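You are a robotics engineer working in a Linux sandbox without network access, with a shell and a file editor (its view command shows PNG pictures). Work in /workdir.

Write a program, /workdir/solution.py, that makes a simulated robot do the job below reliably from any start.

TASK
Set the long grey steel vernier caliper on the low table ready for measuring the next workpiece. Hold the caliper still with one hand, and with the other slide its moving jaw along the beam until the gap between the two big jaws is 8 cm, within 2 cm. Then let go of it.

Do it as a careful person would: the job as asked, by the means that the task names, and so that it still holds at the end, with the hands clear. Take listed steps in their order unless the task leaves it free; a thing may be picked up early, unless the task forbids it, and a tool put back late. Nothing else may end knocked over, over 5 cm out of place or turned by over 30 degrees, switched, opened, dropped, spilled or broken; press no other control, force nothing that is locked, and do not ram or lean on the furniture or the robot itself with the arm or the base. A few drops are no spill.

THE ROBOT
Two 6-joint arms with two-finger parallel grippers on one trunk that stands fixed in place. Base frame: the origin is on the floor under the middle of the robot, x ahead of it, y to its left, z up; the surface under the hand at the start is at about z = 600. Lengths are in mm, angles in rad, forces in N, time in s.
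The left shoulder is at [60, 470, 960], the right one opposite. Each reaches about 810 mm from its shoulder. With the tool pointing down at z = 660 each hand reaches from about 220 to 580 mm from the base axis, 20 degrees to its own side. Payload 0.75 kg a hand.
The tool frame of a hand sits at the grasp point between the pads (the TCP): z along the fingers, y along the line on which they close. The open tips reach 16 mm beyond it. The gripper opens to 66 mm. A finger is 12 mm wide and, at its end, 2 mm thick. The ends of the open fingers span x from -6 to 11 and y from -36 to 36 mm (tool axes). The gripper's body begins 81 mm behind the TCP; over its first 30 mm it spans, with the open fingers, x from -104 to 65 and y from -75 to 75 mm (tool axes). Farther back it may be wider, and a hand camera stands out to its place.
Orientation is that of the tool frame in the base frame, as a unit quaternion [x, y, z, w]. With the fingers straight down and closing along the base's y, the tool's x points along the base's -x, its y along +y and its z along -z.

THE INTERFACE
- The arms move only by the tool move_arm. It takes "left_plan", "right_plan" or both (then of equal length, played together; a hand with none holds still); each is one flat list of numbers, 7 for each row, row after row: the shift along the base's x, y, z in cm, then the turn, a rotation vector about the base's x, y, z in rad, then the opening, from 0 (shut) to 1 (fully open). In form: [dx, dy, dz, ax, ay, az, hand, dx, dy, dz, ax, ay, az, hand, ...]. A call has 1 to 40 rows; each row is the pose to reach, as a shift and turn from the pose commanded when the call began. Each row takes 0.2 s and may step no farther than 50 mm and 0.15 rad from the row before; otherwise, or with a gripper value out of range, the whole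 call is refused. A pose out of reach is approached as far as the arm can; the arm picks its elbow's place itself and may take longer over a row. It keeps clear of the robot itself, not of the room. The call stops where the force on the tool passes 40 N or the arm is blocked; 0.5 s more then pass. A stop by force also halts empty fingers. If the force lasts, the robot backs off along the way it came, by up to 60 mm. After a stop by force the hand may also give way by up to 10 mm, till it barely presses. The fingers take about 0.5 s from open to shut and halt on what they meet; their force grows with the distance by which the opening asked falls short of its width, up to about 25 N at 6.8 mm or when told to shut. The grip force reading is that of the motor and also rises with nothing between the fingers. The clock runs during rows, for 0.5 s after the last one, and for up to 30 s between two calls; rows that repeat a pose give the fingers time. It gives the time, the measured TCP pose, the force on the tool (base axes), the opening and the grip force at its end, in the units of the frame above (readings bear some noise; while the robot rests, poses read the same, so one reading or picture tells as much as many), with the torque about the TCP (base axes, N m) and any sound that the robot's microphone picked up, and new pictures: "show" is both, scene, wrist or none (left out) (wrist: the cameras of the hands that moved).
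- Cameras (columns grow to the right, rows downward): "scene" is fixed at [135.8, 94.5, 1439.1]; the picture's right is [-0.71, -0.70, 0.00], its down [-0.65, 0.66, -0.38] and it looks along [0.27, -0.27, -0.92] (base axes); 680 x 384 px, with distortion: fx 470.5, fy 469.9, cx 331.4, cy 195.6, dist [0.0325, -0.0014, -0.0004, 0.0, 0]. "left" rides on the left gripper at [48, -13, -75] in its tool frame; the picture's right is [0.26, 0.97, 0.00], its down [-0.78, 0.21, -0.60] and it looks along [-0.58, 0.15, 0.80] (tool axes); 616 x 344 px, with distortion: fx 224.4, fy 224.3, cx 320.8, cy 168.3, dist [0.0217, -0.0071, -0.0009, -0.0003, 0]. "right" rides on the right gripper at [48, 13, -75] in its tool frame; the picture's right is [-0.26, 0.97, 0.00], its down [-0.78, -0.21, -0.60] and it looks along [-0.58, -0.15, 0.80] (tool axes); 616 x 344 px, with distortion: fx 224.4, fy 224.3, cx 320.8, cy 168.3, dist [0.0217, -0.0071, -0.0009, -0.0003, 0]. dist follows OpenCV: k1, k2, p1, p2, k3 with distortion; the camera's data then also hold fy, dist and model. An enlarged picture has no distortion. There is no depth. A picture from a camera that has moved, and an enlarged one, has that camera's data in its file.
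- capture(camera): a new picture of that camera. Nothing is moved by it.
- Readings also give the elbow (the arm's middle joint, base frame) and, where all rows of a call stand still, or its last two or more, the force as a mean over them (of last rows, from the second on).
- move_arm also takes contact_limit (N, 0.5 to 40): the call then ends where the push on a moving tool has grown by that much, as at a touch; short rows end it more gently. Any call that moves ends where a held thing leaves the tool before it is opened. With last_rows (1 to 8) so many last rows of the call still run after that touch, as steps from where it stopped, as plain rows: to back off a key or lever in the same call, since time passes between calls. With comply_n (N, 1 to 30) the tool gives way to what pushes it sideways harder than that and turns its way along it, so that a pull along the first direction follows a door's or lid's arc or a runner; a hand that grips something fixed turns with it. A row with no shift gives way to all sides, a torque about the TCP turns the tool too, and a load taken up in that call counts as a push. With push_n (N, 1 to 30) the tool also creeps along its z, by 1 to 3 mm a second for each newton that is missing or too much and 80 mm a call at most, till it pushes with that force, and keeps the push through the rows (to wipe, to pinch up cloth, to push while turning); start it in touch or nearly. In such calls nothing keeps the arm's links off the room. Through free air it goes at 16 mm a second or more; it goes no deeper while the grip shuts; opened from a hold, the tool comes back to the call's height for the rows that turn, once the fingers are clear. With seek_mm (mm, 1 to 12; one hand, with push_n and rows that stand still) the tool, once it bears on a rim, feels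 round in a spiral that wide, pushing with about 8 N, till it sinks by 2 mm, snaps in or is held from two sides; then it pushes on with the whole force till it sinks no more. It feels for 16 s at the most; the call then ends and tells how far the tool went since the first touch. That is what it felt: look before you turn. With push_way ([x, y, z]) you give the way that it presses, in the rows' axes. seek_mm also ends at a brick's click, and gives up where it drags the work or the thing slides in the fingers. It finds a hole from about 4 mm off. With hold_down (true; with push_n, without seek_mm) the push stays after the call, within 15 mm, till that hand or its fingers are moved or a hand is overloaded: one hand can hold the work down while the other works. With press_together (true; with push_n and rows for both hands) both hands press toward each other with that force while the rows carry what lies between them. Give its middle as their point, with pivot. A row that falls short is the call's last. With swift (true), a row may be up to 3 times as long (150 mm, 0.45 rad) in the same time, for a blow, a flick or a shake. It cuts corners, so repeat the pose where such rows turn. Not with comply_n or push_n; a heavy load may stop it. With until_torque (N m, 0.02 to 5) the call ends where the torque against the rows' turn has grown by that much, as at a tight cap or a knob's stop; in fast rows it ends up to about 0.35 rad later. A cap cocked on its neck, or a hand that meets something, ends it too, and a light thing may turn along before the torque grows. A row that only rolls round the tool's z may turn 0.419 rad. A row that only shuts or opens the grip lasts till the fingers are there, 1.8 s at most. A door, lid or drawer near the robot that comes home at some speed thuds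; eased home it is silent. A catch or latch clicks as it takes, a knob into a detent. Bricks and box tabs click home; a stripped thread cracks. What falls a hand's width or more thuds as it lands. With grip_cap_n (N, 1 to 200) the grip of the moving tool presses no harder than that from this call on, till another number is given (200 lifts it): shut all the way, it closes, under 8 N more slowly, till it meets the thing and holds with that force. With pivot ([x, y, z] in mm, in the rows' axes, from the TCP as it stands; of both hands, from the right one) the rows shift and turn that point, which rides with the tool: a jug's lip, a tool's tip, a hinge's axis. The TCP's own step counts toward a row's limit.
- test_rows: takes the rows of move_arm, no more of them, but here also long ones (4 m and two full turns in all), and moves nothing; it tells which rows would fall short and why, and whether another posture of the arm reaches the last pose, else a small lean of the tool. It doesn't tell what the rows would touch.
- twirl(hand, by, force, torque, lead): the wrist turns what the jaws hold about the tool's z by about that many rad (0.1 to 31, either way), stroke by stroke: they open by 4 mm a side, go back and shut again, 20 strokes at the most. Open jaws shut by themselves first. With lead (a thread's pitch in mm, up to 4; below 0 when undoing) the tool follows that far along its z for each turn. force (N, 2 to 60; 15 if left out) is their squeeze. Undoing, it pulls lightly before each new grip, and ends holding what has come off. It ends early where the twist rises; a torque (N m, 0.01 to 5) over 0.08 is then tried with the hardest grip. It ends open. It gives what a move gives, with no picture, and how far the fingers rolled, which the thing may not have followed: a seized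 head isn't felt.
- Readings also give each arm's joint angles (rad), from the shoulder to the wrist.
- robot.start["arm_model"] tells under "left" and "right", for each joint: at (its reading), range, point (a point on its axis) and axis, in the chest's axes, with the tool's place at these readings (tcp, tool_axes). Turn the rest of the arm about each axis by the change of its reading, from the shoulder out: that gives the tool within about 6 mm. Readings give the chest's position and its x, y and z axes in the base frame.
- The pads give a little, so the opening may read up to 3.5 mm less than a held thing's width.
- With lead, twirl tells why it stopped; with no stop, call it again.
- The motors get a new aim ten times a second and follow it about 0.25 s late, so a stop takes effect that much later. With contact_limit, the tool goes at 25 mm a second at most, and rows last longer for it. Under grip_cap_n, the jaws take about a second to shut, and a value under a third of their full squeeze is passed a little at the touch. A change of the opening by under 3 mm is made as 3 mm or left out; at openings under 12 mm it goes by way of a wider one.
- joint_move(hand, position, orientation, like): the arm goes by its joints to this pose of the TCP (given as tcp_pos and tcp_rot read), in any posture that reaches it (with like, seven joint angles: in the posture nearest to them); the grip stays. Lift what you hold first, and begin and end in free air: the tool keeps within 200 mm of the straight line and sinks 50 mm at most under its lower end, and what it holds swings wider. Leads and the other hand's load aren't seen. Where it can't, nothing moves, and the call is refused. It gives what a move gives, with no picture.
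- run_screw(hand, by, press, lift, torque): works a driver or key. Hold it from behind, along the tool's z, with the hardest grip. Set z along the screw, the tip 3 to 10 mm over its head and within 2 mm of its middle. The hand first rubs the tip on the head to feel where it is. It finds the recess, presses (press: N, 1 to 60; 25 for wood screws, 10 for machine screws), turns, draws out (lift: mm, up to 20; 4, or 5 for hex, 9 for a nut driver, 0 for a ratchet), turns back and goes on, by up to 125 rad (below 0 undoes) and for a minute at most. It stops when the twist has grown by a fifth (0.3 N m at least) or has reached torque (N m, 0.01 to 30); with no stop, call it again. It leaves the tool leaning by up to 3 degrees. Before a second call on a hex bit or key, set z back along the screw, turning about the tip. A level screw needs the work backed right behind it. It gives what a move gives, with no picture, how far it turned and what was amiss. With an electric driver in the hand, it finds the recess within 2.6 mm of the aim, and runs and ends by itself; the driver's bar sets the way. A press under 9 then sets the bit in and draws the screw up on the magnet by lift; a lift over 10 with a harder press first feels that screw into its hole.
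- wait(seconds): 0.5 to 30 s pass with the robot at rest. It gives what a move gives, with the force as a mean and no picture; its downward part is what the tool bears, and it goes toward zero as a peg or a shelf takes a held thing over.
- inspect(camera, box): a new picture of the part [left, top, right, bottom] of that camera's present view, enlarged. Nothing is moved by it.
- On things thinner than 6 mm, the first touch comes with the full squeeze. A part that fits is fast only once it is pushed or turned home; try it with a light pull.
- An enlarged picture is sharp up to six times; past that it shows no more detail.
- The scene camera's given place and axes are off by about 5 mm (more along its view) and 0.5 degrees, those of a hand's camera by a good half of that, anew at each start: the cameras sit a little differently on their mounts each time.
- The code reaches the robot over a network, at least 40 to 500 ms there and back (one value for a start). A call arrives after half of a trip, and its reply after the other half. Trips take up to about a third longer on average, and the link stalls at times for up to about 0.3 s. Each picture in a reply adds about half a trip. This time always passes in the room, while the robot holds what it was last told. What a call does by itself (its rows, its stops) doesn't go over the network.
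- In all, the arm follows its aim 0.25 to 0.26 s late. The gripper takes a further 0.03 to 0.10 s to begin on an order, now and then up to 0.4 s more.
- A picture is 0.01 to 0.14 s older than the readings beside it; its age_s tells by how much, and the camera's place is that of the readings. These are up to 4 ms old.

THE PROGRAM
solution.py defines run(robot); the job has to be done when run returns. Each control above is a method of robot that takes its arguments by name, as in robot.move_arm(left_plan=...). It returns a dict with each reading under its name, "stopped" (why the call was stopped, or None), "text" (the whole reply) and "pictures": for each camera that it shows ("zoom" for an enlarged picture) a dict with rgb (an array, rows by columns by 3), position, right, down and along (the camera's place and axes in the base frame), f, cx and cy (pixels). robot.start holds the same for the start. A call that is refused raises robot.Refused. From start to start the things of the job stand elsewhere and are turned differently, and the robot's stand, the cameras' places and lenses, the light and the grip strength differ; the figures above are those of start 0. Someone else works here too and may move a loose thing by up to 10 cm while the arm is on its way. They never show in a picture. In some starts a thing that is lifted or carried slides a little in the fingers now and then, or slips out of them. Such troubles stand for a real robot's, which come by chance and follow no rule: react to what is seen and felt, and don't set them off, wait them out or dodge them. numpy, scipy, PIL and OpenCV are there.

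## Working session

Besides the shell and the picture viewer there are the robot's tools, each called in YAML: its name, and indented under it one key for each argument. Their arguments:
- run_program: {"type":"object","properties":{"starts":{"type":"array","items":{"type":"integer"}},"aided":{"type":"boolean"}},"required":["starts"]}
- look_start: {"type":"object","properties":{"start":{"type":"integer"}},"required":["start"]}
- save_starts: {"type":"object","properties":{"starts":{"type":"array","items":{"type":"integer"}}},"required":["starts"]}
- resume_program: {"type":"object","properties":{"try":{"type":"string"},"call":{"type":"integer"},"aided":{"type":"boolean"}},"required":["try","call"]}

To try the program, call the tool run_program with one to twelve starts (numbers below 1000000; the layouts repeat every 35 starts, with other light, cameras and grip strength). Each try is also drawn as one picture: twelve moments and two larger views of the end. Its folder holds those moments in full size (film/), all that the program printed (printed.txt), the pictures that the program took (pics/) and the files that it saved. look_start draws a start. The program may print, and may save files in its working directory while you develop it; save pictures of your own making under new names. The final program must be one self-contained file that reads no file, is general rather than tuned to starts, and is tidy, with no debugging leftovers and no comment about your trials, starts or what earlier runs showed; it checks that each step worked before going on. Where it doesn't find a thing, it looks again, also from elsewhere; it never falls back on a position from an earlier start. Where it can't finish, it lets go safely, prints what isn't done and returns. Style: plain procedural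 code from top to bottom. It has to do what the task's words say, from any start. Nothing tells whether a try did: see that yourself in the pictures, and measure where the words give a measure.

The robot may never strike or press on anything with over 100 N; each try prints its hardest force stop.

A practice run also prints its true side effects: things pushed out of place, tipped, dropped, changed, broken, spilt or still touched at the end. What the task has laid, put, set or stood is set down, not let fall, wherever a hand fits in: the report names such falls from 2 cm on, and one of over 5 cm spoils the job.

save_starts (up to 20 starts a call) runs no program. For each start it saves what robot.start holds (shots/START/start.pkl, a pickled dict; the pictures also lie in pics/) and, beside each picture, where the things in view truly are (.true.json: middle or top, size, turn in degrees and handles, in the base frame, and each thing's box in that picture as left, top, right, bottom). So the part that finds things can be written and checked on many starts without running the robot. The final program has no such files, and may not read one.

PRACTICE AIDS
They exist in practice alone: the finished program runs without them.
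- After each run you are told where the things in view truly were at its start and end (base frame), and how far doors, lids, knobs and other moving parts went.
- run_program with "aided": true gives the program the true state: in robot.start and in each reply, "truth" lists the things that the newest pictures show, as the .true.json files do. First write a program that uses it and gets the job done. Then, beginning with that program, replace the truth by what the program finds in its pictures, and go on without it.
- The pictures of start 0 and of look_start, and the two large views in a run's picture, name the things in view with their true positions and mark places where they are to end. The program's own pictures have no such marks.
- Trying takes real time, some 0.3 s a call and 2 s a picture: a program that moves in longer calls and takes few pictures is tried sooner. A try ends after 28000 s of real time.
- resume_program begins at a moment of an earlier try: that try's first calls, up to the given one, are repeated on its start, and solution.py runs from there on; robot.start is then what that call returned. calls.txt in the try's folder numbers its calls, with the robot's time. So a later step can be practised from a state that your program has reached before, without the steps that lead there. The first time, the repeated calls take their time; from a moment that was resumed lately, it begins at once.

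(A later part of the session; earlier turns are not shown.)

```bash
cd /workdir; ls; ls dev; wc -l dev/src.py; sed -n 1,300p dev/src.py
```

```text
dev
pics
runs
shots
solution.py
start0
a.png
b.png
e1.py
e2.py
final.py
final_v1.py
homes.npy
leans.py
lib0.py
log.sh
m0.png
m1.png
mkexp.py
mont.py
moves.py
plan0.py
r1.py
r2.py
r3.py
r4.py
rect.py
rows.pkl
show.py
src.py
src_v1.py
src_v2.py
src_v3.py
src_v4.py
sum.sh
t1.py
t10.py
t11.py
t12.py
t13.py
t14.py
t2.py
t3.py
t4.py
t5.py
t6.py
t7.py
t8.py
t9.py
tile.py
vis.py
widths.py
840 dev/src.py
"""Open a vernier caliper to 8 cm: one hand holds the beam, the other draws the slider along it.

Lengths are in mm. The caliper's frame has its origin under the head end of the beam, u along the
beam toward the tail and v to the left of that. A place is (x, y, yaw) of this frame on the table.
"""
from collections import namedtuple
from itertools import product
import pickle  # dbg

import cv2
import numpy as np
from scipy.ndimage import gaussian_filter1d, map_coordinates
from scipy.spatial.transform import Rotation

GOAL_GAP, GAP_TOLERANCE = 80.0, 20.0
TABLE_Z = 600.0
UP = np.array([0.0, 0.0, 1.0])
LOG = []  # dbg


def dbg(*a):  # dbg
    with open('dbg.txt', 'a') as f: print('   ', *[np.round(x, 1) if isinstance(x, (np.ndarray, float)) else x for x in a], file=f)  # dbg
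def dbg_fit(f):  # dbg
    return None if f is None else (f.origin.round(1).tolist(), np.degrees(Rotation.from_matrix(f.axes).as_euler('ZXY')).round(1).tolist(), 'gap %.1f match %.2f n %d jaws %.2f' % (f.gap, f.match, f.count, f.jaws))  # dbg
def dbg_truth(r):  # dbg
    T = {t['name']: t for t in r.get('truth', [])}  # dbg
    c = T.get('long vernier caliper')  # dbg
    if c:  # dbg
        a = np.radians(c['yaw'])  # dbg
        return 'TRUE', (np.array(c['centre'][:2]) - 154 * np.array([np.cos(a), np.sin(a)]) + 19.3 * np.array([-np.sin(a), np.cos(a)])).round().tolist(), c['yaw'], 'tilt', c['tilt'], c['foot_top_z'], T.get('long vernier caliper slider', {}).get('now')  # dbg
    return ''  # dbg
# dbg
# dbg
def box(u0, u1, v0, v1):
    return [(u0, v0), (u1, v0), (u1, v1), (u0, v1)]


# The shut caliper: outline, bottom and top of each part, and whether it rides on the slider.
PARTS = [
    (box(0, 308, -8.6, 8.6), 2, 7, 0),                                             # beam
    ([(0, -8.6), (2.3, -49.5), (14, -75.3), (19, -75.3), (19, -8.6)], 0, 7, 0),    # fixed big jaw
    (box(7.5, 19, 8.6, 21), 1, 5, 0),
    ([(19, 21), (26.5, 21), (25.3, 27.5), (20.5, 36), (19, 36)], 1, 4, 0),         # fixed small jaw
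    (box(19, 73, -21.5, 14.7), 0, 6, 1),                                           # slider
    ([(19, -21.5), (19, -75.3), (24, -75.3), (35.8, -49.5), (38, -21.5)], 1, 6, 1),  # moving big jaw
    (box(19, 31, 14.7, 20.7), 1, 6, 1),
    ([(11.7, 15.5), (19, 15.5), (19, 37), (18, 37), (13.2, 27.5)], 4, 6, 1),       # moving small jaw
    (box(52, 68, -29, -21.5), 2, 6, 1),                                            # thumb pad
    (box(84.3, 99, -21.3, 14.7), 0, 6, 1),                                         # rear block
]
MIDDLE_U, TAIL_U, BEAM_WIDTH = 154.0, 289.0, 17.2
BLOCK_U, BLOCK_V, BLOCK_WIDTH = 91.6, -3.3, 36.0    # the slider is held here, clear of the lock screw
JAWS_U, JAWS_V, JAWS_WIDTH = 19.2, -38.0, 35.5      # both big jaws together, while they are shut

# The robot: links, joint limits, the shelf that carries the arms, and a hand as balls (x, y, z, radius).
SHOULDER = {'left': np.array([60.0, 470.0, 960.0]), 'right': np.array([60.0, -470.0, 960.0])}
PARK = {'left': np.array([400.0, 376.0, 820.0]), 'right': np.array([400.0, -376.0, 820.0])}
UPPER_ARM, FOREARM, WRIST_TO_TCP, TCP_TO_TIP, FULL_OPENING = 305.9, 300.0, 199.8, 16.0, 66.0
LOWEST_UPPER_ARM, ROLL_LIMIT = 0.152, 3.05
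SHELF_X, SHELF_BOTTOM = 172.0, 768.0
HAND_BALLS = np.array([(0, 20, -5, 14), (0, -20, -5, 14), (0, 28, -45, 24), (0, -28, -45, 24),
                       (0, 53, -90, 29), (0, -53, -90, 29), (0, 20, -95, 30), (0, -20, -95, 30),
                       (48, 0, -78, 22), (-84, 0, -117, 32), (-40, 0, -120, 25), (0, 0, -130, 34),
                       (0, 0, -165, 32), (0, 0, -200, 35)], float)
FOREARM_BALLS = np.array([(40, 38), (80, 38), (120, 34), (170, 28), (220, 28), (270, 34)], float)
RADII = np.r_[HAND_BALLS[:, 3], FOREARM_BALLS[:, 1]]
FINGER = np.array([(-9, -3, 18), (9, -3, 18), (9, 5, 18), (-9, 5, 18), (-20, -1, -55), (22, 0, -55),
                   (22, 45, -50), (-25, 45, -55), (22, 22, -25)], float)
LOW, HOVER = 22.0, 50.0    # heights of the fingertips: just clear of the caliper, and for a first look
OVERVIEWS = [(300, 0, 850, 0.26), (300, 0, 920, 0.0), (300, 80, 920, -0.26)]    # ahead, aside, height, lean

LEAST_ROOM, AMPLE_ROOM = 16.0, 32.0    # what a planned grip keeps in reserve, see room()
LEAST_CLEARANCE, AMPLE_CLEARANCE = 9.0, 17.0    # between the caliper and other things
AT_HOME = 18.0                         # this near to where it was found, the caliper is in its place
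ROUNDS, ROUNDS_FOR_PUTTING_BACK, MOST_BLIND_ROUNDS = 22, 6, 4

# A sighting: the caliper's frame and gap, the share and number of outline points borne out, and that share on the jaws.
Fit = namedtuple('Fit', 'origin axes gap match count jaws')
# A way to take hold: where, how wide, how the hand is turned and leans, and whether its camera faces the other way.
Grip = namedtuple('Grip', 'hand u v width twist pitch roll flip')


class Setback(Exception):
    """A step did not work out; the hands let go and the job is taken up from a fresh look."""


# ---------------------------------------------------------------- geometry of the arms

def turn(axis, angle):
    """Rotation matrices about x, y or z (0, 1, 2), for one angle or an array of them."""
    angle = np.asarray(angle, float)
    i, j = (axis + 1) % 3, (axis + 2) % 3
    m = np.zeros(angle.shape + (3, 3))
    m[..., axis, axis] = 1
    m[..., i, i] = m[..., j, j] = np.cos(angle)
    m[..., j, i], m[..., i, j] = np.sin(angle), -np.sin(angle)
    return m


def wrap(angle):
    return (angle + np.pi) % (2 * np.pi) - np.pi


def turn_between(start, end):
    return Rotation.from_matrix(end @ start.T).as_rotvec()


def arm_angles(hand, pos, axes):
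    """Heading, slopes of upper arm and forearm, and the three wrist angles of a tool pose."""
    x, y, z = np.moveaxis(pos - WRIST_TO_TCP * axes[..., 2] - SHOULDER[hand], -1, 0)
    heading, out = np.arctan2(y, x), np.hypot(x, y)
    far = np.hypot(out, z)
    bend = np.arccos(np.clip((UPPER_ARM ** 2 + far ** 2 - FOREARM ** 2) / (2 * UPPER_ARM * far), -1, 1))
    upper = np.arctan2(z, out) + bend
    fore = np.arctan2(z - UPPER_ARM * np.sin(upper), out - UPPER_ARM * np.cos(upper))
    a = turn(1, fore) @ turn(2, -heading) @ axes
    return np.stack([heading, upper, fore, np.arctan2(a[..., 1, 2], -a[..., 2, 2]),
                     np.arccos(np.clip(a[..., 0, 2], -1, 1)), np.arctan2(a[..., 0, 1], -a[..., 0, 0])], -1)


def tool_pose(hand, q):
    upper, fore = turn(2, q[0]) @ turn(1, -q[1]), turn(2, q[0]) @ turn(1, -q[2])
    axes = fore @ turn(0, q[3]) @ turn(1, q[4]) @ turn(0, q[5]) @ turn(1, np.pi / 2)
    return SHOULDER[hand] + UPPER_ARM * upper[:, 0] + FOREARM * fore[:, 0] + WRIST_TO_TCP * axes[:, 2], axes


def arm_balls(hand, pos, axes):
    q = arm_angles(hand, pos, axes)
    along = (turn(2, q[..., 0]) @ turn(1, -q[..., 2]))[..., None, :, 0]
    balls = pos[..., None, :] + HAND_BALLS[:, :3] @ axes.swapaxes(-1, -2)
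    return np.concatenate([balls, balls[..., -1:, :] - FOREARM_BALLS[:, :1] * along], -2)


def shelf_room(pos, axes):
    balls = pos[..., None, :] + HAND_BALLS[:, :3] @ axes.swapaxes(-1, -2)
    gaps = np.hypot(np.maximum(balls[..., 0] - SHELF_X, 0), np.maximum(SHELF_BOTTOM - balls[..., 2], 0))
    return (gaps - HAND_BALLS[:, 3]).min(-1)


def off_shelf(pos, axes):
    """The tool pose, moved ahead as far as it takes to clear the shelf."""
    for _ in range(5):
        pos = pos + [max(20 - shelf_room(pos, axes), 0), 0, 0]
    return pos, axes


def room(hand, pos, axes):
    """About how many mm a tool pose lies within the arm's reach, joint limits and the shelf."""
    q = arm_angles(hand, pos, axes)
    x, y, z = np.moveaxis(pos - WRIST_TO_TCP * axes[..., 2] - SHOULDER[hand], -1, 0)
    drop = z - UPPER_ARM * np.sin(LOWEST_UPPER_ARM)
    reach = UPPER_ARM * np.cos(LOWEST_UPPER_ARM) + np.sqrt(np.maximum(FOREARM ** 2 - drop ** 2, 0))
    return np.min([reach - np.hypot(x, y), shelf_room(pos, axes), 100 * (ROLL_LIMIT - np.abs(q[..., 5])),
                   100 * (q[..., 4] - 0.1), 100 * (2.2 - np.abs(q[..., 3]))], 0)


def frame(place):
    return np.concatenate([place[..., :2], place[..., 2:] * 0 + TABLE_Z], -1), turn(2, place[..., 2])


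def place_of(fit):
    return np.r_[fit.origin[:2], np.arctan2(fit.axes[1, 0], fit.axes[0, 0])]


def grip_pose(origin, axes, grip, lift=0.0):
    """The tool pose of a grip, with the fingertips `lift` above the table. Without twist it is across the beam."""
    spot, axes = origin + axes @ [grip.u, grip.v, 0], axes @ turn(2, grip.twist)
    facing = np.diag([-1.0, 1, -1] if grip.flip else [1.0, -1, -1])
    tool = axes @ turn(0, grip.roll) @ turn(1, grip.pitch) @ facing
    lean = np.sin(grip.pitch)
    tip = spot + axes @ [-6 * lean, 0, 6 * abs(lean)] + lift * UP
    return tip - TCP_TO_TIP * tool[..., 2], tool


def grip_room(place, grip):
    return np.minimum(*[room(grip.hand, *grip_pose(*frame(place), grip, lift)) for lift in (0, LOW)])


# ---------------------------------------------------------------- seeing the caliper

def outline(gap, step):
    """Rows of u, v, outward normal, bottom, top and 'rides on the slider' round the silhouette."""
    shapes = [np.float32(shape) + np.float32([gap * rides, 0]) for shape, _, _, rides in PARTS]
    rows = []
    for shape, (_, bottom, top, rides) in zip(shapes, PARTS):
        for a, b in zip(shape, np.roll(shape, -1, 0)):
            length = np.linalg.norm(b - a)
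            normal = np.array([b[1] - a[1], a[0] - b[0]]) / length
            count = int((length - 2) // step) + 1 if length > 4 else 0
            for s in (np.arange(count) - (count - 1) / 2) * step + length / 2:
                p = a + (b - a) * s / length
                beside = [tuple(map(float, p + d * normal)) for d in (1, 4.5)]
                if all(cv2.pointPolygonTest(other, q, False) < 0 for other in shapes for q in beside):
                    rows.append([*p, *normal, bottom, top, rides])
    return np.array(rows)


def project(pic, points):
    d = points - pic['position']
    depth = np.maximum(d @ pic['along'], 1.0)
    x, y = d @ pic['right'] / depth, d @ pic['down'] / depth
    if 'dist' in pic:
        k1, k2, p1, p2, k3 = pic['dist']
        r = np.minimum(x * x + y * y, 4.0)
        gain = 1 + r * (k1 + r * (k2 + r * k3))
        x, y = x * gain + 2 * p1 * x * y + p2 * (r + 2 * x * x), y * gain + p1 * (r + 2 * y * y) + 2 * p2 * x * y
    return np.stack([pic['cx'] + pic['f'] * x, pic['cy'] + pic.get('fy', pic['f']) * y], -1)


def read_picture(pic, fingers=None):
    """Adds `warmth` (low on steel, high on table and floor) and `clear` (not behind the fingers)."""
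    logs = np.log(cv2.GaussianBlur(pic['rgb'].astype(np.float32), (0, 0), 0.7) + 6)
    clear = np.zeros(logs.shape[:2], np.float32)
    clear[2:-2, 2:-2] = 1
    if fingers is not None:
        pos, axes, width = fingers
        for side in (-1, 1):
            corners = project(pic, pos + ((FINGER + [0, width / 2, 0]) * [1, side, 1]) @ axes.T)
            cv2.fillConvexPoly(clear, cv2.convexHull(corners.astype(np.int32)), 0)
    return dict(pic, warmth=logs[..., 0] - logs[..., 2], clear=clear)


def from_above(pic, image, xs, ys, z):
    """An image of that picture, resampled on a level grid: rows go along y, columns along x."""
    grid = np.stack([*np.meshgrid(xs, ys), np.full((len(ys), len(xs)), z)], -1)
    return cv2.remap(image, project(pic, grid).astype(np.float32), None, cv2.INTER_LINEAR)


def search(pic, points, centre, span, yaws, cell):
    """Scores the outline at each yaw with its middle within `span` of `centre`; best places first."""
    pad, half = int(180 / cell), int(span / cell)
    steps = np.arange(-half - pad, half + pad + 1) * cell
    grid = (centre[0] + steps, centre[1] + steps, TABLE_Z + 4)
    clear = cv2.erode(from_above(pic, pic['clear'], *grid), np.ones((3, 3)))
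    gy, gx = np.gradient(cv2.GaussianBlur(from_above(pic, pic['warmth'], *grid), (0, 0), 1.0))
    gx, gy = [cv2.GaussianBlur(g * clear / np.sqrt(gx * gx + gy * gy + 0.04 ** 2), (0, 0), 1.0) for g in (gx, gy)]
    size, found = 2 * half + 1, []
    for yaw in yaws:
        t = turn(2, yaw)[:2, :2]
        cells = np.rint((points[:, :2] - [MIDDLE_U, 0]) @ t.T / cell).astype(int) + pad
        score = np.zeros((size, size), np.float32)
        for (i, j), (nx, ny) in zip(cells, np.float32(points[:, 2:4] @ t.T)):
            score += nx * gx[j:j + size, i:i + size] + ny * gy[j:j + size, i:i + size]
        j, i = np.unravel_index(score.argmax(), score.shape)
        found.append((score[j, i], np.r_[centre[:2] + steps[[i + pad, j + pad]] - MIDDLE_U * t[:, 0], yaw]))
    return [place for _, place in sorted(found, key=lambda item: -item[0])]


def find_edges(pic, origin, axes, points, span):
    """For each outline point: its place and normal, and the offset and height of the colour step."""
    normals = points[:, 2:4] @ axes[:, :2].T
    places = origin + points[:, :2] @ axes[:, :2].T
    side_shows = ((pic['position'] - places) * normals).sum(1) > 0
    places = places + np.where(side_shows, points[:, 4], points[:, 5])[:, None] * axes[:, 2]
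    offsets = np.arange(-span - 2, span + 2.01, 0.25)
    pixels = project(pic, places[:, None] + offsets[:, None] * normals[:, None])
    at = [pixels[..., 1], pixels[..., 0]]
    clear = map_coordinates(pic['clear'], at, order=0) > 0
    profile = gaussian_filter1d(map_coordinates(pic['warmth'], at, order=1, mode='nearest'), 2.0, axis=1)
    slope = np.gradient(profile, axis=1) * clear * np.exp(-0.5 * (offsets / (1.2 * span)) ** 2)
    best, rows = 8 + slope[:, 8:-8].argmax(1), np.arange(len(points))
    height = profile[rows, best + 7] - profile[rows, best - 7]
    return places, normals, offsets[best], height, clear[:, np.abs(offsets) <= 2].all(1)


def refine(pic, origin, axes, gap, tilt):
    """Fits pose and gap to the picture's edges. `tilt` is how far the camera may be off, in rad."""
    prior = np.array([20, 20, 2, tilt, tilt, 0.2, 2]) ** -2.0
    total, points, first_gap = np.zeros(7), outline(gap, 2.0), gap
    for span in (9, 6, 4, 3, 2, 2):
        moved = points + np.outer(points[:, 6], np.eye(7)[0] * (gap - first_gap))
        places, normals, offset, height, seen = find_edges(pic, origin, axes, moved, span)
        if seen.sum() < 25:
            return Fit(origin, axes, gap, 0.0, 0, 0.0)
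        sight = np.cross(np.cross(axes[:, 2], normals), places + offset[:, None] * normals - pic['position'])
        sight /= np.linalg.norm(sight, axis=1)[:, None]
        miss = (sight * (pic['position'] - places)).sum(1)
        centre = places[seen].mean(0)
        jac = np.c_[sight, np.cross(places - centre, sight), sight @ axes[:, 0] * points[:, 6]]
        step = np.zeros(7)
        for _ in range(6):
            weight = seen * np.clip(height / 0.2, 0, 1) ** 2 / (1 + (4 * (miss - jac @ step) / span) ** 2) ** 2
            step = np.linalg.solve(jac.T @ (jac * weight[:, None]) + np.diag(prior),
                                   jac.T @ (weight * miss) - prior * total)
        t = Rotation.from_rotvec(step[3:6]).as_matrix()
        origin, axes, gap = centre + t @ (origin - centre) + step[:3], t @ axes, max(gap + step[6], 0.0)
        total += step
    good = seen & (height > 0.1) & (np.abs(offset) < 1.6)
    jaws = min(good[(points[:, 1] < -22) & (points[:, 6] == rides)].mean() for rides in (0, 1))
    return Fit(origin, axes, gap, good[seen].mean(), good.sum(), jaws)


def support(fit):
    """The outline points that the picture bears out, less those that it does not."""
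    return fit.count * (2 - 1 / fit.match) if fit.count else -np.inf


def likely_gap(pic, origin, axes):
    """The gap at which the slider's outline lies best on the picture's edges."""
    points = outline(0, 2.0)
```

```bash
cd /workdir; sed -n 300,600p dev/src.py
```

```text
    points = outline(0, 2.0)
    points = points[(points[:, 6] == 1) & (points[:, 0] > 19.5)]
    scores = []
    for gap in range(0, 201, 2):
        _, _, offset, height, seen = find_edges(pic, origin + gap * axes[:, 0], axes, points, 3)
        scores.append((seen * np.clip(height, 0, 0.25) * (1 - np.abs(offset) / 5)).sum())
    return 2.0 * np.argmax(scores)


def find_anywhere(pic, tilt):
    """The best fit on the whole table, whatever the gap."""
    points = outline(0, 3.0)
    points = points[points[:, 6] == 0]
    points[points[:, 0] < 19, 2:4] *= 2.5    # the head, not the length of beam in view, fixes the place
    places = search(pic, points, np.array([380.0, 0.0]), 330, np.radians(range(0, 360, 2)), 3.0)
    tried, fits = [], []
    for place in places:
        if len(tried) < 4 and all(abs(wrap(place[2] - yaw)) > 0.15 for yaw in tried):
            tried.append(place[2])
            fits.append(refine(pic, *frame(place), likely_gap(pic, *frame(place)), tilt))
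    return max(fits, key=support)


def find_near(pic, expected, tilt):
    """The best fit within a few cm and degrees of the expected one."""
    middle = expected.origin + MIDDLE_U * expected.axes[:, 0]
    yaws = place_of(expected)[2] + np.radians(range(-10, 11))
    place = search(pic, outline(expected.gap, 3.0), middle, 45, yaws, 2.0)[0]
    fits = [refine(pic, *start, expected.gap, tilt) for start in (expected[:2], frame(place))]
    dbg('near', *map(dbg_fit, fits))  # dbg
    return max(fits, key=support)


def bare_table(pic, fit):
    """Maps in 5 mm cells: the table's free top, with the caliper's own place, and the mm to other things."""
    xs, ys = np.arange(0, 800, 5.0), np.arange(-500, 500, 5.0)
    logs = np.log(from_above(pic, cv2.GaussianBlur(np.float32(pic['rgb']), (0, 0), 2.0), xs, ys, TABLE_Z) + 2)
    warmth, redness = logs[..., 0] - logs[..., 2], logs[..., 0] + logs[..., 2] - 2 * logs[..., 1]
    own = np.zeros(warmth.shape, np.uint8)
    for shape, _, _, rides in PARTS:
        corners = fit.origin + (np.array(shape) + [fit.gap * rides, 0]) @ fit.axes[:, :2].T
        cv2.fillPoly(own, [np.rint((corners[:, :2] - [xs[0], ys[0]]) / 5).astype(np.int32)], 1)
    near = cv2.dilate(own, np.ones((7, 7))) > 0
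    seen = cv2.erode(from_above(pic, pic['clear'], xs, ys, TABLE_Z), np.ones((3, 3))) > 0
    spot = fit.origin + 70 * fit.axes[:, 0]
    table = seen & ~near & (cv2.dilate(own, np.ones((11, 11))) > 0)
    table &= np.hypot(*np.meshgrid(xs - spot[0], ys - spot[1])) < 110
    if not table.any():
        raise Setback('the table round the caliper is not in view')
    warm = warmth > (np.median(warmth[table]) + np.median(warmth[seen & (own > 0)])) / 2
    redness -= np.median(redness[table])
    top = cv2.medianBlur(np.uint8(warm & (redness > -0.07) & (redness < 0.25) | near), 5) > 0
    taken = ~top & (redness > -0.07) & seen
    taken[:, xs < 280] = taken[:, xs == 280]    # nearer than this, the robot's own base is in the picture
    return top, 5 * cv2.distanceTransform(np.uint8(~taken), cv2.DIST_L2, 3)


# ---------------------------------------------------------------- planning

def looked_up(image, places, points):
    """What a map of the table holds under these points of the caliper, for each place."""
    origin, axes = frame(places)
    spots = origin[..., None, :2] + np.array(points, float) @ axes[..., :2, :2].swapaxes(-1, -2)
    return map_coordinates(np.float32(image), [spots[..., 1] / 5 + 100, spots[..., 0] / 5], order=0, mode='nearest')


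def misfit(places, gap, table, clearance=AMPLE_CLEARANCE):
    """How many points of the caliper would lack the table under them or come close to other things."""
    bearing = [(10, 20), (10, -50), (90, 25), (90, -25), (150 + gap / 3, 0)]
    rim = [*product((0, 30 + gap), (35, 0, -40, -75)), *product(range(60, 310, 40), (-20, 20))]
    return (looked_up(table[0], places, bearing) == 0).sum(-1) + (looked_up(table[1], places, rim) < clearance).sum(-1)


def rests(places, gap, table):
    """Whether the caliper can be left there: with its weight well over the table, and on nothing else."""
    weight = [(102 + gap / 3 + 22 * np.cos(a), 22 * np.sin(a) - 6) for a in np.radians(range(0, 360, 45))]
    corners = [(u + gap * rides, v) for shape, _, _, rides in PARTS for u, v in shape]
    return looked_up(table[0], places, weight).all(-1) & looked_up(table[1], places, corners).all(-1)


def distance(place, other):
    """How far apart two places are: the middle's shift, with a degree of turn counted as 1.7 mm."""
    middles = [p[..., :2] + MIDDLE_U * turn(2, p[..., 2])[..., :2, 0] for p in (place, other)]
    return np.hypot(np.linalg.norm(middles[0] - middles[1], axis=-1), 100 * wrap(place[..., 2] - other[..., 2]))


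def between(place, other, share):
    yaw = place[..., 2] + share * wrap(other[..., 2] - place[..., 2])
    middles = [p[..., :2] + MIDDLE_U * turn(2, p[..., 2])[..., :2, 0] for p in (place, other)]
    middle = middles[0] + share * (middles[1] - middles[0])
    return np.concatenate([middle - MIDDLE_U * turn(2, yaw)[..., :2, 0], yaw[..., None]], -1)


def places_around(place, shifts, turns):
    offsets = np.array(list(product(shifts, shifts, np.radians(turns))))
    yaw = place[2] + offsets[:, 2]
    middle = place[:2] + MIDDLE_U * turn(2, place[2])[:2, 0] + offsets[:, :2]
    return np.c_[middle - MIDDLE_U * turn(2, yaw)[:, :2, 0], yaw]


def grips(hand, u, v, width, pitches, rolls, flips, twist=0.0):
    return [Grip(hand, u, v, width, twist, *rest) for rest in product(np.radians(pitches), np.radians(rolls), flips)]


def awkwardness(grip):
    return 30 * grip.pitch ** 2 + 29 * grip.width * grip.roll ** 2 + 8 * grip.twist


def plan_job(places, gap, need, failures):
    """For each place: the best pair of holding and sliding grips, and its merit (-inf if there is none).

    A leaning hand reaches farther but may slip over the thin beam, so each failure makes it less welcome.
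    """
    merit, pairs = np.full(len(places), -np.inf), np.empty(len(places), object)
    for slider, holder in (('right', 'left'), ('left', 'right')):
        slides = []
        for grip in grips(slider, BLOCK_U + gap, BLOCK_V, BLOCK_WIDTH, (-30, -20, -10, 0), (-4, 0, 4), (0,)):
            spare = np.minimum(grip_room(places, grip), grip_room(places, grip._replace(u=BLOCK_U + GOAL_GAP)))
            slides.append((grip, spare))
        open_to = np.flatnonzero(np.max([spare for _, spare in slides], 0) >= need)
        for hold in grips(holder, TAIL_U, 0, BEAM_WIDTH, (-10, 0, 10, 20, 30), (-7, 0, 7), (0, 1)):
            hold_spare = np.zeros(len(places))
            hold_spare[open_to] = grip_room(places[open_to], hold)
            for slide, slide_spare in slides:
                spare = np.minimum(hold_spare, slide_spare)
                value = np.minimum(spare, AMPLE_ROOM + 10) + 1.5 * np.minimum(spare - LEAST_ROOM - 8, 0)
                value -= (1 + failures) * awkwardness(hold) + awkwardness(slide)
                better = np.flatnonzero((spare >= need) & (value > merit))
                if len(better):
                    better = better[hands_apart(places[better], hold, slide) >= 28]
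                    merit[better] = value[better]
                    for i in better:
                        pairs[i] = (hold, slide)
    return merit, pairs


def hands_apart(places, hold, slide):
    """The least distance between the two arms, with the slider at its farthest."""
    slide = slide._replace(u=max(slide.u, BLOCK_U + GOAL_GAP))
    holding = arm_balls(hold.hand, *grip_pose(*frame(places), hold))
    least = []
    for lift in (0, HOVER):
        sliding = arm_balls(slide.hand, *grip_pose(*frame(places), slide, lift))
        gaps = np.linalg.norm(holding[..., None, :] - sliding[..., None, :, :], axis=-1) - RADII[:, None] - RADII
        least.append(gaps.min((-1, -2)))
    return np.minimum(*least)


def drawing_grips(place, gap, failed):
    """The grips on the bare beam or the shut jaws that the arms reach, each with its merit, best first."""
    choices = []
    for hand in SHOULDER:
        for u in range(45, 290, 20):
            if u > gap + 120 or u < gap - 10:
                choices += grips(hand, u, 0, BEAM_WIDTH, (-25, -12, 0, 12, 25), (-10, -5, 0, 5, 10), (0, 1))
        if gap < 8:
            choices += grips(hand, JAWS_U, JAWS_V, JAWS_WIDTH, (-35, -25, 0, 25, 35), (-5, 0, 5), (0, 1), np.pi / 2)
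    rated = []
    for grip in choices:
        spare = grip_room(place, grip)
        failures = sum(old.hand == grip.hand and abs(old.u - grip.u) < 30 for old in failed)
        if spare > 0:
            ease = min(spare, AMPLE_ROOM) - 3 * max(LEAST_ROOM - spare, 0) - awkwardness(grip)
            rated.append((ease - 0.06 * abs(grip.u - 110) - 8 * grip.flip - 8 * failures, grip))
    return sorted(rated, key=lambda choice: -choice[0])


def plan_shift(place, gap, goals, merit, table, failed):
    """The grip and the goal that serve best for drawing the caliper over the table."""
    merit = merit - 12 * sum(misfit(between(place, goals, share), gap, table) for share in (0.2, 0.4, 0.6, 0.8))
    order = np.argsort(-merit)[:min(300, np.isfinite(merit).sum())]
    way = np.array([between(place, goals[order], share) for share in (0.25, 0.5, 0.75, 1.0)])
    best = (-np.inf, None, None)
    for value, grip in drawing_grips(place, gap, failed)[:150] if len(order) else []:
        spares = grip_room(way, grip).min(0)
        rolls = arm_angles(grip.hand, *grip_pose(*frame(way), grip))[..., 5]
        first_roll = arm_angles(grip.hand, *grip_pose(*frame(place), grip))[5]
        unbroken = np.abs(np.diff(rolls, axis=0, prepend=first_roll)).max(0) < np.pi
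        total = value + merit[order] + 0.5 * np.minimum(spares - AMPLE_ROOM, 0)
        total = np.where((spares >= min(LEAST_ROOM, grip_room(place, grip))) & unbroken, total, -np.inf)
        if total.max() > best[0]:
            best = (total.max(), grip, goals[order[total.argmax()]])
    return best[1:]


def plan_reach(place, gap, home, table, failed_places, failed_grips):
    """The shift to a place near home where both hands reach well, or the first part of the way there."""
    goals = places_around(place, range(-200, 201, 10), range(-170, 181, 10))
    goals = goals[misfit(goals, gap, table, LEAST_CLEARANCE) == 0]
    merit = plan_job(goals, gap, LEAST_ROOM, len(failed_places))[0] - 0.3 * distance(goals, home)
    merit -= 4 * misfit(goals, gap, table) + 20 * sum(distance(goals, old) < 40 for old in failed_places)
    for share in (1.0, 0.6, 0.3):
        stops = between(place, goals, share)
        safe = misfit(stops, gap, table, LEAST_CLEARANCE) == 0
        grip, goal = plan_shift(place, gap, stops[safe], merit[safe], table, failed_grips)
        if grip is not None:
            return grip, goal
    raise Setback('there is no way to bring the caliper within reach of both hands')


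def plan_return(place, gap, home, table, failed_grips):
    """The shift that brings the caliper home, or as near as one grip can."""
    for share in (1.0, 0.6, 0.3):
        goals = places_around(between(place, home, share), range(-60, 61, 10), range(-30, 31, 6))
        goals = goals[rests(goals, gap, table) & (distance(goals, home) < distance(place, home) - 5)]
        grip, goal = plan_shift(place, gap, goals, -distance(goals, home), table, failed_grips)
        if grip is not None:
            break
    return grip, goal


# ---------------------------------------------------------------- moving

def pose(state, hand):
    return np.array(state[hand + '_tcp_pos']), Rotation.from_quat(state[hand + '_tcp_rot']).as_matrix()


def play(robot, state, plans):
    """Runs the rows of one hand or both and keeps the readings in `state`."""
    try:
        reply = robot.move_arm(**{hand + '_plan': np.ravel(rows).tolist() for hand, rows in plans.items()})
    except robot.Refused as reason:
        raise Setback('a move was refused: %s' % reason)
    state.update(reply)
    for hand in plans:  # dbg
        dbg(' ', reply['t'], hand, 'd', np.array(plans[hand][-1][:3]) * 10, np.degrees(plans[hand][-1][3:6]), '->', pose(reply, hand)[0], 'F', reply[hand + '_ft_force'], 'w', reply[hand + '_width'], dbg_truth(reply), *[k + ': ' + str(v) for k, v in reply.items() if 'reach' in k or 'left the' in k], reply['stopped'] or '')  # dbg
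    if reply['stopped']:
        raise Setback('a move was stopped: %s' % reply['stopped'])


def nudge(robot, state, hand, step, opening, spin=(0, 0, 0), pace=10.0):
    """Shifts and turns a hand straight from its commanded pose, by at most `pace` mm a row."""
    count = int(max(np.linalg.norm(step) / pace, np.linalg.norm(spin) * 200 / pace)) + 1
    shares = np.minimum(np.arange(1, count + 2) / count, 1)
    play(robot, state, {hand: [[*(s * np.array(step) / 10), *(s * np.array(spin)), opening] for s in shares]})


def travel(robot, state, goals, opening):
    """Takes hands through free air to the given arm angles, rolling the wrist early on."""
    starts = {hand: arm_angles(hand, *pose(state, hand)) for hand in goals}
    count = int(max(np.abs(goals[hand] - starts[hand]) @ [16, 16, 12, 12, 12, 0] for hand in goals)) + 2
    count = max(count, *[int(abs(goals[hand][5] - starts[hand][5]) * 16) for hand in goals])
    count += count // 4
    shares = np.linspace(0, 1, count + 1)[:, None] * [1, 1, 1, 1, 1, 1.4]
    paths = {}
    for hand, start in starts.items():
        poses = [tool_pose(hand, q) for q in start + np.minimum(shares, 1) * (goals[hand] - start)]
        paths[hand] = poses[:1] + [off_shelf(*p) for p in poses[1:]]
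    for first in range(0, count, 38):
        plans = {}
        for hand, path in paths.items():
            (pos, axes), ahead = path[first], path[first + 1:first + 39]
            plans[hand] = [[*(p - pos) / 10, *turn_between(axes, a), opening] for p, a in ahead + ahead[-1:]]
        play(robot, state, plans)


def steer(robot, state, hand, pos, axes, opening, pace=10.0):
    """Moves the soft arm by what its readings lack to the pose; returns the miss."""
    at, facing = pose(state, hand)
    spin = turn_between(facing, axes)
    if np.linalg.norm((pos - at) * [1, 1, 0.5]) >= 2 or np.linalg.norm(spin) >= 0.02:
        nudge(robot, state, hand, pos - at, opening, spin, pace)
    return np.linalg.norm(pos - pose(state, hand)[0])


def ease_off(robot, state, hand, opening):
    """Takes the downward push off, since fingertips that bear on the table stick to it as they open or shut."""
    nudge(robot, state, hand, np.clip((state[hand + '_ft_force'][2] + 1) / 2.3, 0, 10) * UP, opening)


def touch_down(robot, state, hand, pos, axes, opening, depth):
    """Lowers the fingertips onto the table, or past its edge to `depth` below the pose, and eases off.

    The force reading holds the joints' friction, so a touch is a stall with more than the force of sinking freely.
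    """
    for _ in range(25):
        at, facing = pose(state, hand)
        if at[2] < pos[2] - depth:
            break
        gain, step = (0.8, 3.5) if at[2] > pos[2] + 8 else (0.0, 2.0)
        nudge(robot, state, hand, [*gain * (pos - at)[:2], -step], opening, gain * turn_between(facing, axes))
        push = state[hand + '_ft_force'][2]
        if at[2] - pose(state, hand)[0][2] > 0.5 * step and push < 22:
            state['friction'] = max(state['friction'], push)
        elif push > state['friction'] + 4:
            break
    ease_off(robot, state, hand, opening)


def withdraw(robot, state):
    """Frees the low hands one after the other, the wider one first, then parks both."""
    for hand in sorted(SHOULDER, key=lambda hand: -state[hand + '_width']):
        pos, axes = pose(state, hand)
        if pos[2] < TABLE_Z + TCP_TO_TIP + HOVER - 10:
            width = min(state[hand + '_width'], FULL_OPENING)
            ease_off(robot, state, hand, 0 if state[hand + '_finger_force'] > 8 else max(width, 0) / FULL_OPENING)
            opening = min(width + 26, FULL_OPENING) / FULL_OPENING
            nudge(robot, state, hand, 2 * UP, opening)
            for lift in (LOW + 8, HOVER + 5):
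                above = np.r_[pos[:2], max(TABLE_Z + TCP_TO_TIP + lift, pos[2])]
                steer(robot, state, hand, *(off_shelf(above, axes) if lift > HOVER else (above, axes)), opening)
```

```bash
cd /workdir; sed -n 600,900p dev/src.py
```

```text
                steer(robot, state, hand, *(off_shelf(above, axes) if lift > HOVER else (above, axes)), opening)
    goals = {}
    for hand in SHOULDER:
        goals[hand] = arm_angles(hand, PARK[hand], turn(1, np.pi))
        goals[hand][5] = np.clip(arm_angles(hand, *pose(state, hand))[5], -2.6, 2.6)
    travel(robot, state, goals, 1.0)


def stand_back(robot, state):
    """Lets go, lifts the hands and takes them out to the sides."""
    for _ in range(4):
        try:
            withdraw(robot, state)
        except Setback as trouble:
            print('While drawing back: %s.' % trouble)
            dbg('WITHDRAW', trouble)  # dbg
        if all(np.linalg.norm(pose(state, hand)[0] - PARK[hand]) < 60 for hand in SHOULDER):
            return
    raise Setback('the hands could not be drawn back')


# ---------------------------------------------------------------- the steps of the job

def scene_picture(robot):
    return read_picture(robot.capture(camera='scene')['pictures']['scene'])


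def hand_picture(robot, state, hand):
    pic = robot.capture(camera=hand)['pictures'][hand]
    return read_picture(pic, (*pose(state, hand), state[hand + '_width']))


def scene_look(robot, pic):
    """Finds the caliper in the scene picture and measures it in an enlarged one."""
    fit = find_anywhere(pic, 0.005)
    corners = project(pic, fit.origin + np.array(box(-25, 333, -100, 60)) @ fit.axes[:, :2].T)
    size = np.array(pic['rgb'].shape[1::-1])
    low = np.clip(corners.min(0), 0, size - 40)
    high = np.clip(corners.max(0), low + 40, size)
    reply = robot.inspect(camera='scene', box=[int(n) for n in (*low, *high)])
    LOG.append(('scene', pic['rgb'], reply['pictures']['zoom'], fit))  # dbg
    dbg('scene', dbg_fit(fit), dbg_truth(reply))  # dbg
    return refine(read_picture(reply['pictures']['zoom']), fit.origin, fit.axes, fit.gap, 0.005)


def hand_look(robot, state, hand, view):
    """Searches the table with a hand's camera from above."""
    ahead, aside, height, lean = view
    pos = np.array([ahead, np.sign(SHOULDER[hand][1]) * aside, height])
    travel(robot, state, {hand: arm_angles(hand, pos, turn(1, np.pi + lean))}, 1.0)
    pic = hand_picture(robot, state, hand)
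    stand_back(robot, state)
    return pic, find_anywhere(pic, 0.05)


def is_whole(fit):
    return fit.match > 0.55 and fit.count > 150 and fit.jaws > 0.35


def survey(robot, state):
    """Finds the caliper and the free table with the scene camera; a hand's camera adds what that misses."""
    state['scene'] = scene_picture(robot)
    fit = scene_look(robot, state['scene'])
    dbg('found', dbg_fit(fit))  # dbg
    if is_whole(fit):
        return fit, bare_table(state['scene'], fit)
    for view, hand in product(OVERVIEWS, ('right', 'left')):
        pic, near = hand_look(robot, state, hand, view)
        dbg('found', hand, dbg_fit(near))  # dbg
        if is_whole(near):
            fit = find_near(state['scene'], Fit(*frame(place_of(near)), *near[2:]), 0.005)
            if fit.match > 0.55 and fit.count > 120:
                return fit._replace(gap=near.gap), bare_table(state['scene'], fit)
            return near, bare_table(pic, near)
    raise Setback('the caliper was not found')


def has_left(robot, state, fit):
    """Whether bare table now shows where the caliper was surveyed. An arm in the way is grey or dark."""
    spots = [(u, 0, 7) for u in range(5, 305, 4)] + [(10, v, 7) for v in range(-48, 0, 4)]
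    before, now = state['scene'], scene_picture(robot)
    bare = (now['warmth'] > before['warmth'] + 0.2) & (now['rgb'][..., 0] > 0.55 * before['rgb'][..., 0])
    columns, rows = project(before, fit.origin + np.array(spots) @ fit.axes.T).T
    dbg('bare', map_coordinates(np.uint8(bare), [rows, columns], order=0).sum())  # dbg
    return map_coordinates(np.uint8(bare), [rows, columns], order=0).sum() >= 6


def sight(robot, state, grip, expected, first=False):
    """The caliper as the hand's own camera sees it, which takes out the arm's errors."""
    pic = hand_picture(robot, state, grip.hand)
    fit = find_near(pic, expected, 0.07) if first else refine(pic, *expected[:3], 0.07)
    dbg('sight', dbg_fit(fit))  # dbg
    LOG.append(('fit', grip, expected, fit))  # dbg
    if fit.match < 0.5:
        raise Setback('the caliper is not where it was seen')
    return fit


def aim(fit, grip):
    """The tool pose for a grip on the sighted caliper, eased toward the planned lean if reach is short."""
    yaw, roll, _ = Rotation.from_matrix(fit.axes @ turn(2, grip.twist)).as_euler('ZXY')
    roll = np.clip(roll, -0.1, 0.1) if fit.count > 100 else 0.0    # the narrow tail alone does not show its roll
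    spot = fit.origin + fit.axes @ [grip.u, grip.v, 0]
    for share in (1.0, 0.6, 0.3, 0.0):
        axes = turn(2, yaw) @ turn(0, share * roll)
        pos, tool = grip_pose(spot, axes, grip._replace(u=0, v=0, twist=0))
        if room(grip.hand, pos, tool) > 6:
            return pos, tool
    raise Setback('the caliper is out of reach')


def holds(state, grip):
    """Whether the fingers are shut on the grip's width; the pads give, so it may read some mm less."""
    return -6.5 < state[grip.hand + '_width'] - grip.width < 4.5 and state[grip.hand + '_finger_force'] > 8


def grasp(robot, state, grip, surveyed, lies_loose=True):
    """Comes down astride the caliper until the fingertips touch the table, and shuts."""
    hand, opening = grip.hand, min(grip.width + 26, FULL_OPENING) / FULL_OPENING
    dbg('GRASP', hand, grip.u, np.degrees(grip[4:7]), grip.flip)  # dbg
    travel(robot, state, {hand: arm_angles(hand, *grip_pose(*frame(place_of(surveyed)), grip, HOVER))}, opening)
    fit = sight(robot, state, grip, surveyed, first=True)
    pos, axes = aim(fit, grip)
    state['friction'] = 3.0
    for lift in (LOW + 5, LOW - 4):
        steer(robot, state, hand, pos + lift * UP, axes, opening)
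        state['friction'] = max(state['friction'], min(state[hand + '_ft_force'][2], 18))
    fit = sight(robot, state, grip, fit)
    touch_down(robot, state, hand, *aim(fit, grip), opening, 9)
    if lies_loose and has_left(robot, state, surveyed):
        raise Setback('the caliper has been moved')
    fit = sight(robot, state, grip, fit)
    pos, axes = aim(fit, grip)
    miss = (fit.axes @ turn(2, grip.twist)).T @ (pose(state, hand)[0] - pos)
    dbg('miss', miss, np.degrees(fit.axes.T @ turn_between(axes, pose(state, hand)[1])), 'friction', float(state['friction']))  # dbg
    if abs(miss[0]) > (12 if grip.width == BEAM_WIDTH else 7) or abs(miss[1]) > 9:
        raise Setback('the fingers did not come down astride the caliper')
    # A leaning hand meets the table with one finger first; with the fingers closer, both get lower.
    opening = (grip.width + 10) / FULL_OPENING
    nudge(robot, state, hand, (0, 0, 0), opening)
    touch_down(robot, state, hand, *pose(state, hand), opening, 3)
    play(robot, state, {hand: [[0] * 7] * 3})
    if not holds(state, grip):
        raise Setback('the grip missed')


def carry(robot, state, grip, pos, axes, others=()):
    """Takes the shut hand one step on, watching every grip."""
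    miss = steer(robot, state, grip.hand, pos, axes, 0, pace=6.0)
    if not all(holds(state, held) for held in (grip, *others)):
        raise Setback('a grip was lost')
    if miss > 30:
        raise Setback('the hand could not follow')


def shift(robot, state, grip, fit, goal):
    """Draws the caliper over the table to another place and sets it down."""
    place = place_of(fit)
    grasp(robot, state, grip, fit)
    first_pos, first_axes = pose(state, grip.hand)
    origin, start = frame(place)
    count = int(distance(place, goal) / 15) + 1
    for share in [*np.arange(1, count + 1) / count, 1]:
        new_origin, new = frame(between(place, goal, share))
        pos = first_pos + new_origin - origin + (new - start) @ [grip.u, grip.v, 0]
        axes = new @ start.T @ first_axes
        for _ in range(6):    # a caliper that is pressed onto the table twists in the grip or catches on the edge
            if pose(state, grip.hand)[0][2] < pos[2] + 2.5:
                nudge(robot, state, grip.hand, 3 * UP, 0)
        carry(robot, state, grip, pos + 6 * UP, axes)
    touch_down(robot, state, grip.hand, pos, axes, 0, -2)


def set_gap(robot, state, hold, slide, fit):
    """Holds the beam by its tail and draws the slider to the wanted gap."""
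    grasp(robot, state, hold, fit)
    grasp(robot, state, slide, fit, lies_loose=False)
    first_pos, axes = pose(state, slide.hand)
    anchor = pose(state, hold.hand)[0]
    along = turn(2, place_of(fit)[2])[:, 0]
    way = GOAL_GAP - fit.gap
    count = int(abs(way) / 20) + 1
    for share in [*np.arange(1, count + 1) / count, 1]:
        given = (pose(state, hold.hand)[0] - anchor) @ along
        carry(robot, state, slide, first_pos + (share * way + given) * along + 2 * UP, axes, [hold])
    robot.capture(camera='scene')  # dbg


def run(robot):
    """Each round begins with a fresh look: bring the caliper within reach, set the gap, or put it back."""
    state = dict(robot.start)
    home, is_set, blind_rounds, failed_places, failed_grips = None, False, 0, [], []
    for rounds_left in range(ROUNDS, -1, -1):
        place = gap = grip = pair = None
        try:
            stand_back(robot, state)
            fit, table = survey(robot, state)
            place, gap, blind_rounds = place_of(fit), fit.gap, 0
            home = place if home is None else home
            is_set = abs(gap - GOAL_GAP) <= (14 if is_set else 8)
            is_home = distance(place, home) < AT_HOME
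            if is_set or rounds_left <= ROUNDS_FOR_PUTTING_BACK:
                if is_home or rounds_left == 0:
                    break
                grip, goal = plan_return(place, gap, home, table, failed_grips)
                if grip is None:
                    break
                print('Putting the caliper back in its place.')
                dbg('goal', goal * [1, 1, 57.3], 'dist', float(distance(place, goal)), 'left', float(distance(goal, home)))  # dbg
                shift(robot, state, grip, fit, goal)
                continue
            if sum(distance(place, old) < 25 for old in failed_places) < 2:
                need = LEAST_ROOM if is_home else LEAST_ROOM - 4
                pair = plan_job(place[None], gap, need, len(failed_places))[1][0]
            if pair is not None:
                print('Holding the beam and sliding the jaw from a gap of %.0f mm.' % gap)
                set_gap(robot, state, *pair, fit)
                continue
            grip, goal = plan_reach(place, gap, home, table, failed_places, failed_grips)
            print('Drawing the caliper to where both hands reach it.')
            dbg('goal', goal * [1, 1, 57.3], 'dist', float(distance(place, goal)))  # dbg
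            shift(robot, state, grip, fit, goal)
        except Setback as trouble:
            print('Setback: %s.' % trouble)
            dbg('SETBACK', trouble)  # dbg
            failed_places += [place] if pair else []
            failed_grips += [grip] if grip else []
            blind_rounds += place is None
            if blind_rounds == MOST_BLIND_ROUNDS:
                break
    dbg('from home', place is not None and float(distance(place, home)))  # dbg
    pickle.dump([tuple(tuple(x) if isinstance(x, (Fit, Grip)) else x for x in e) for e in LOG], open('log.pkl', 'wb'))  # dbg
    if place is None:
        print('Not done: the gap and the place of the caliper could not be checked.')
        return
    if abs(gap - GOAL_GAP) > GAP_TOLERANCE:
        print('Not done: the gap is %.0f mm instead of %.0f mm.' % (gap, GOAL_GAP))
    else:
        print('The gap is %.0f mm and the hands are clear.' % gap)
    if distance(place, home) > 2 * AT_HOME:
        print('Not done: the caliper is not back in its place.')
```

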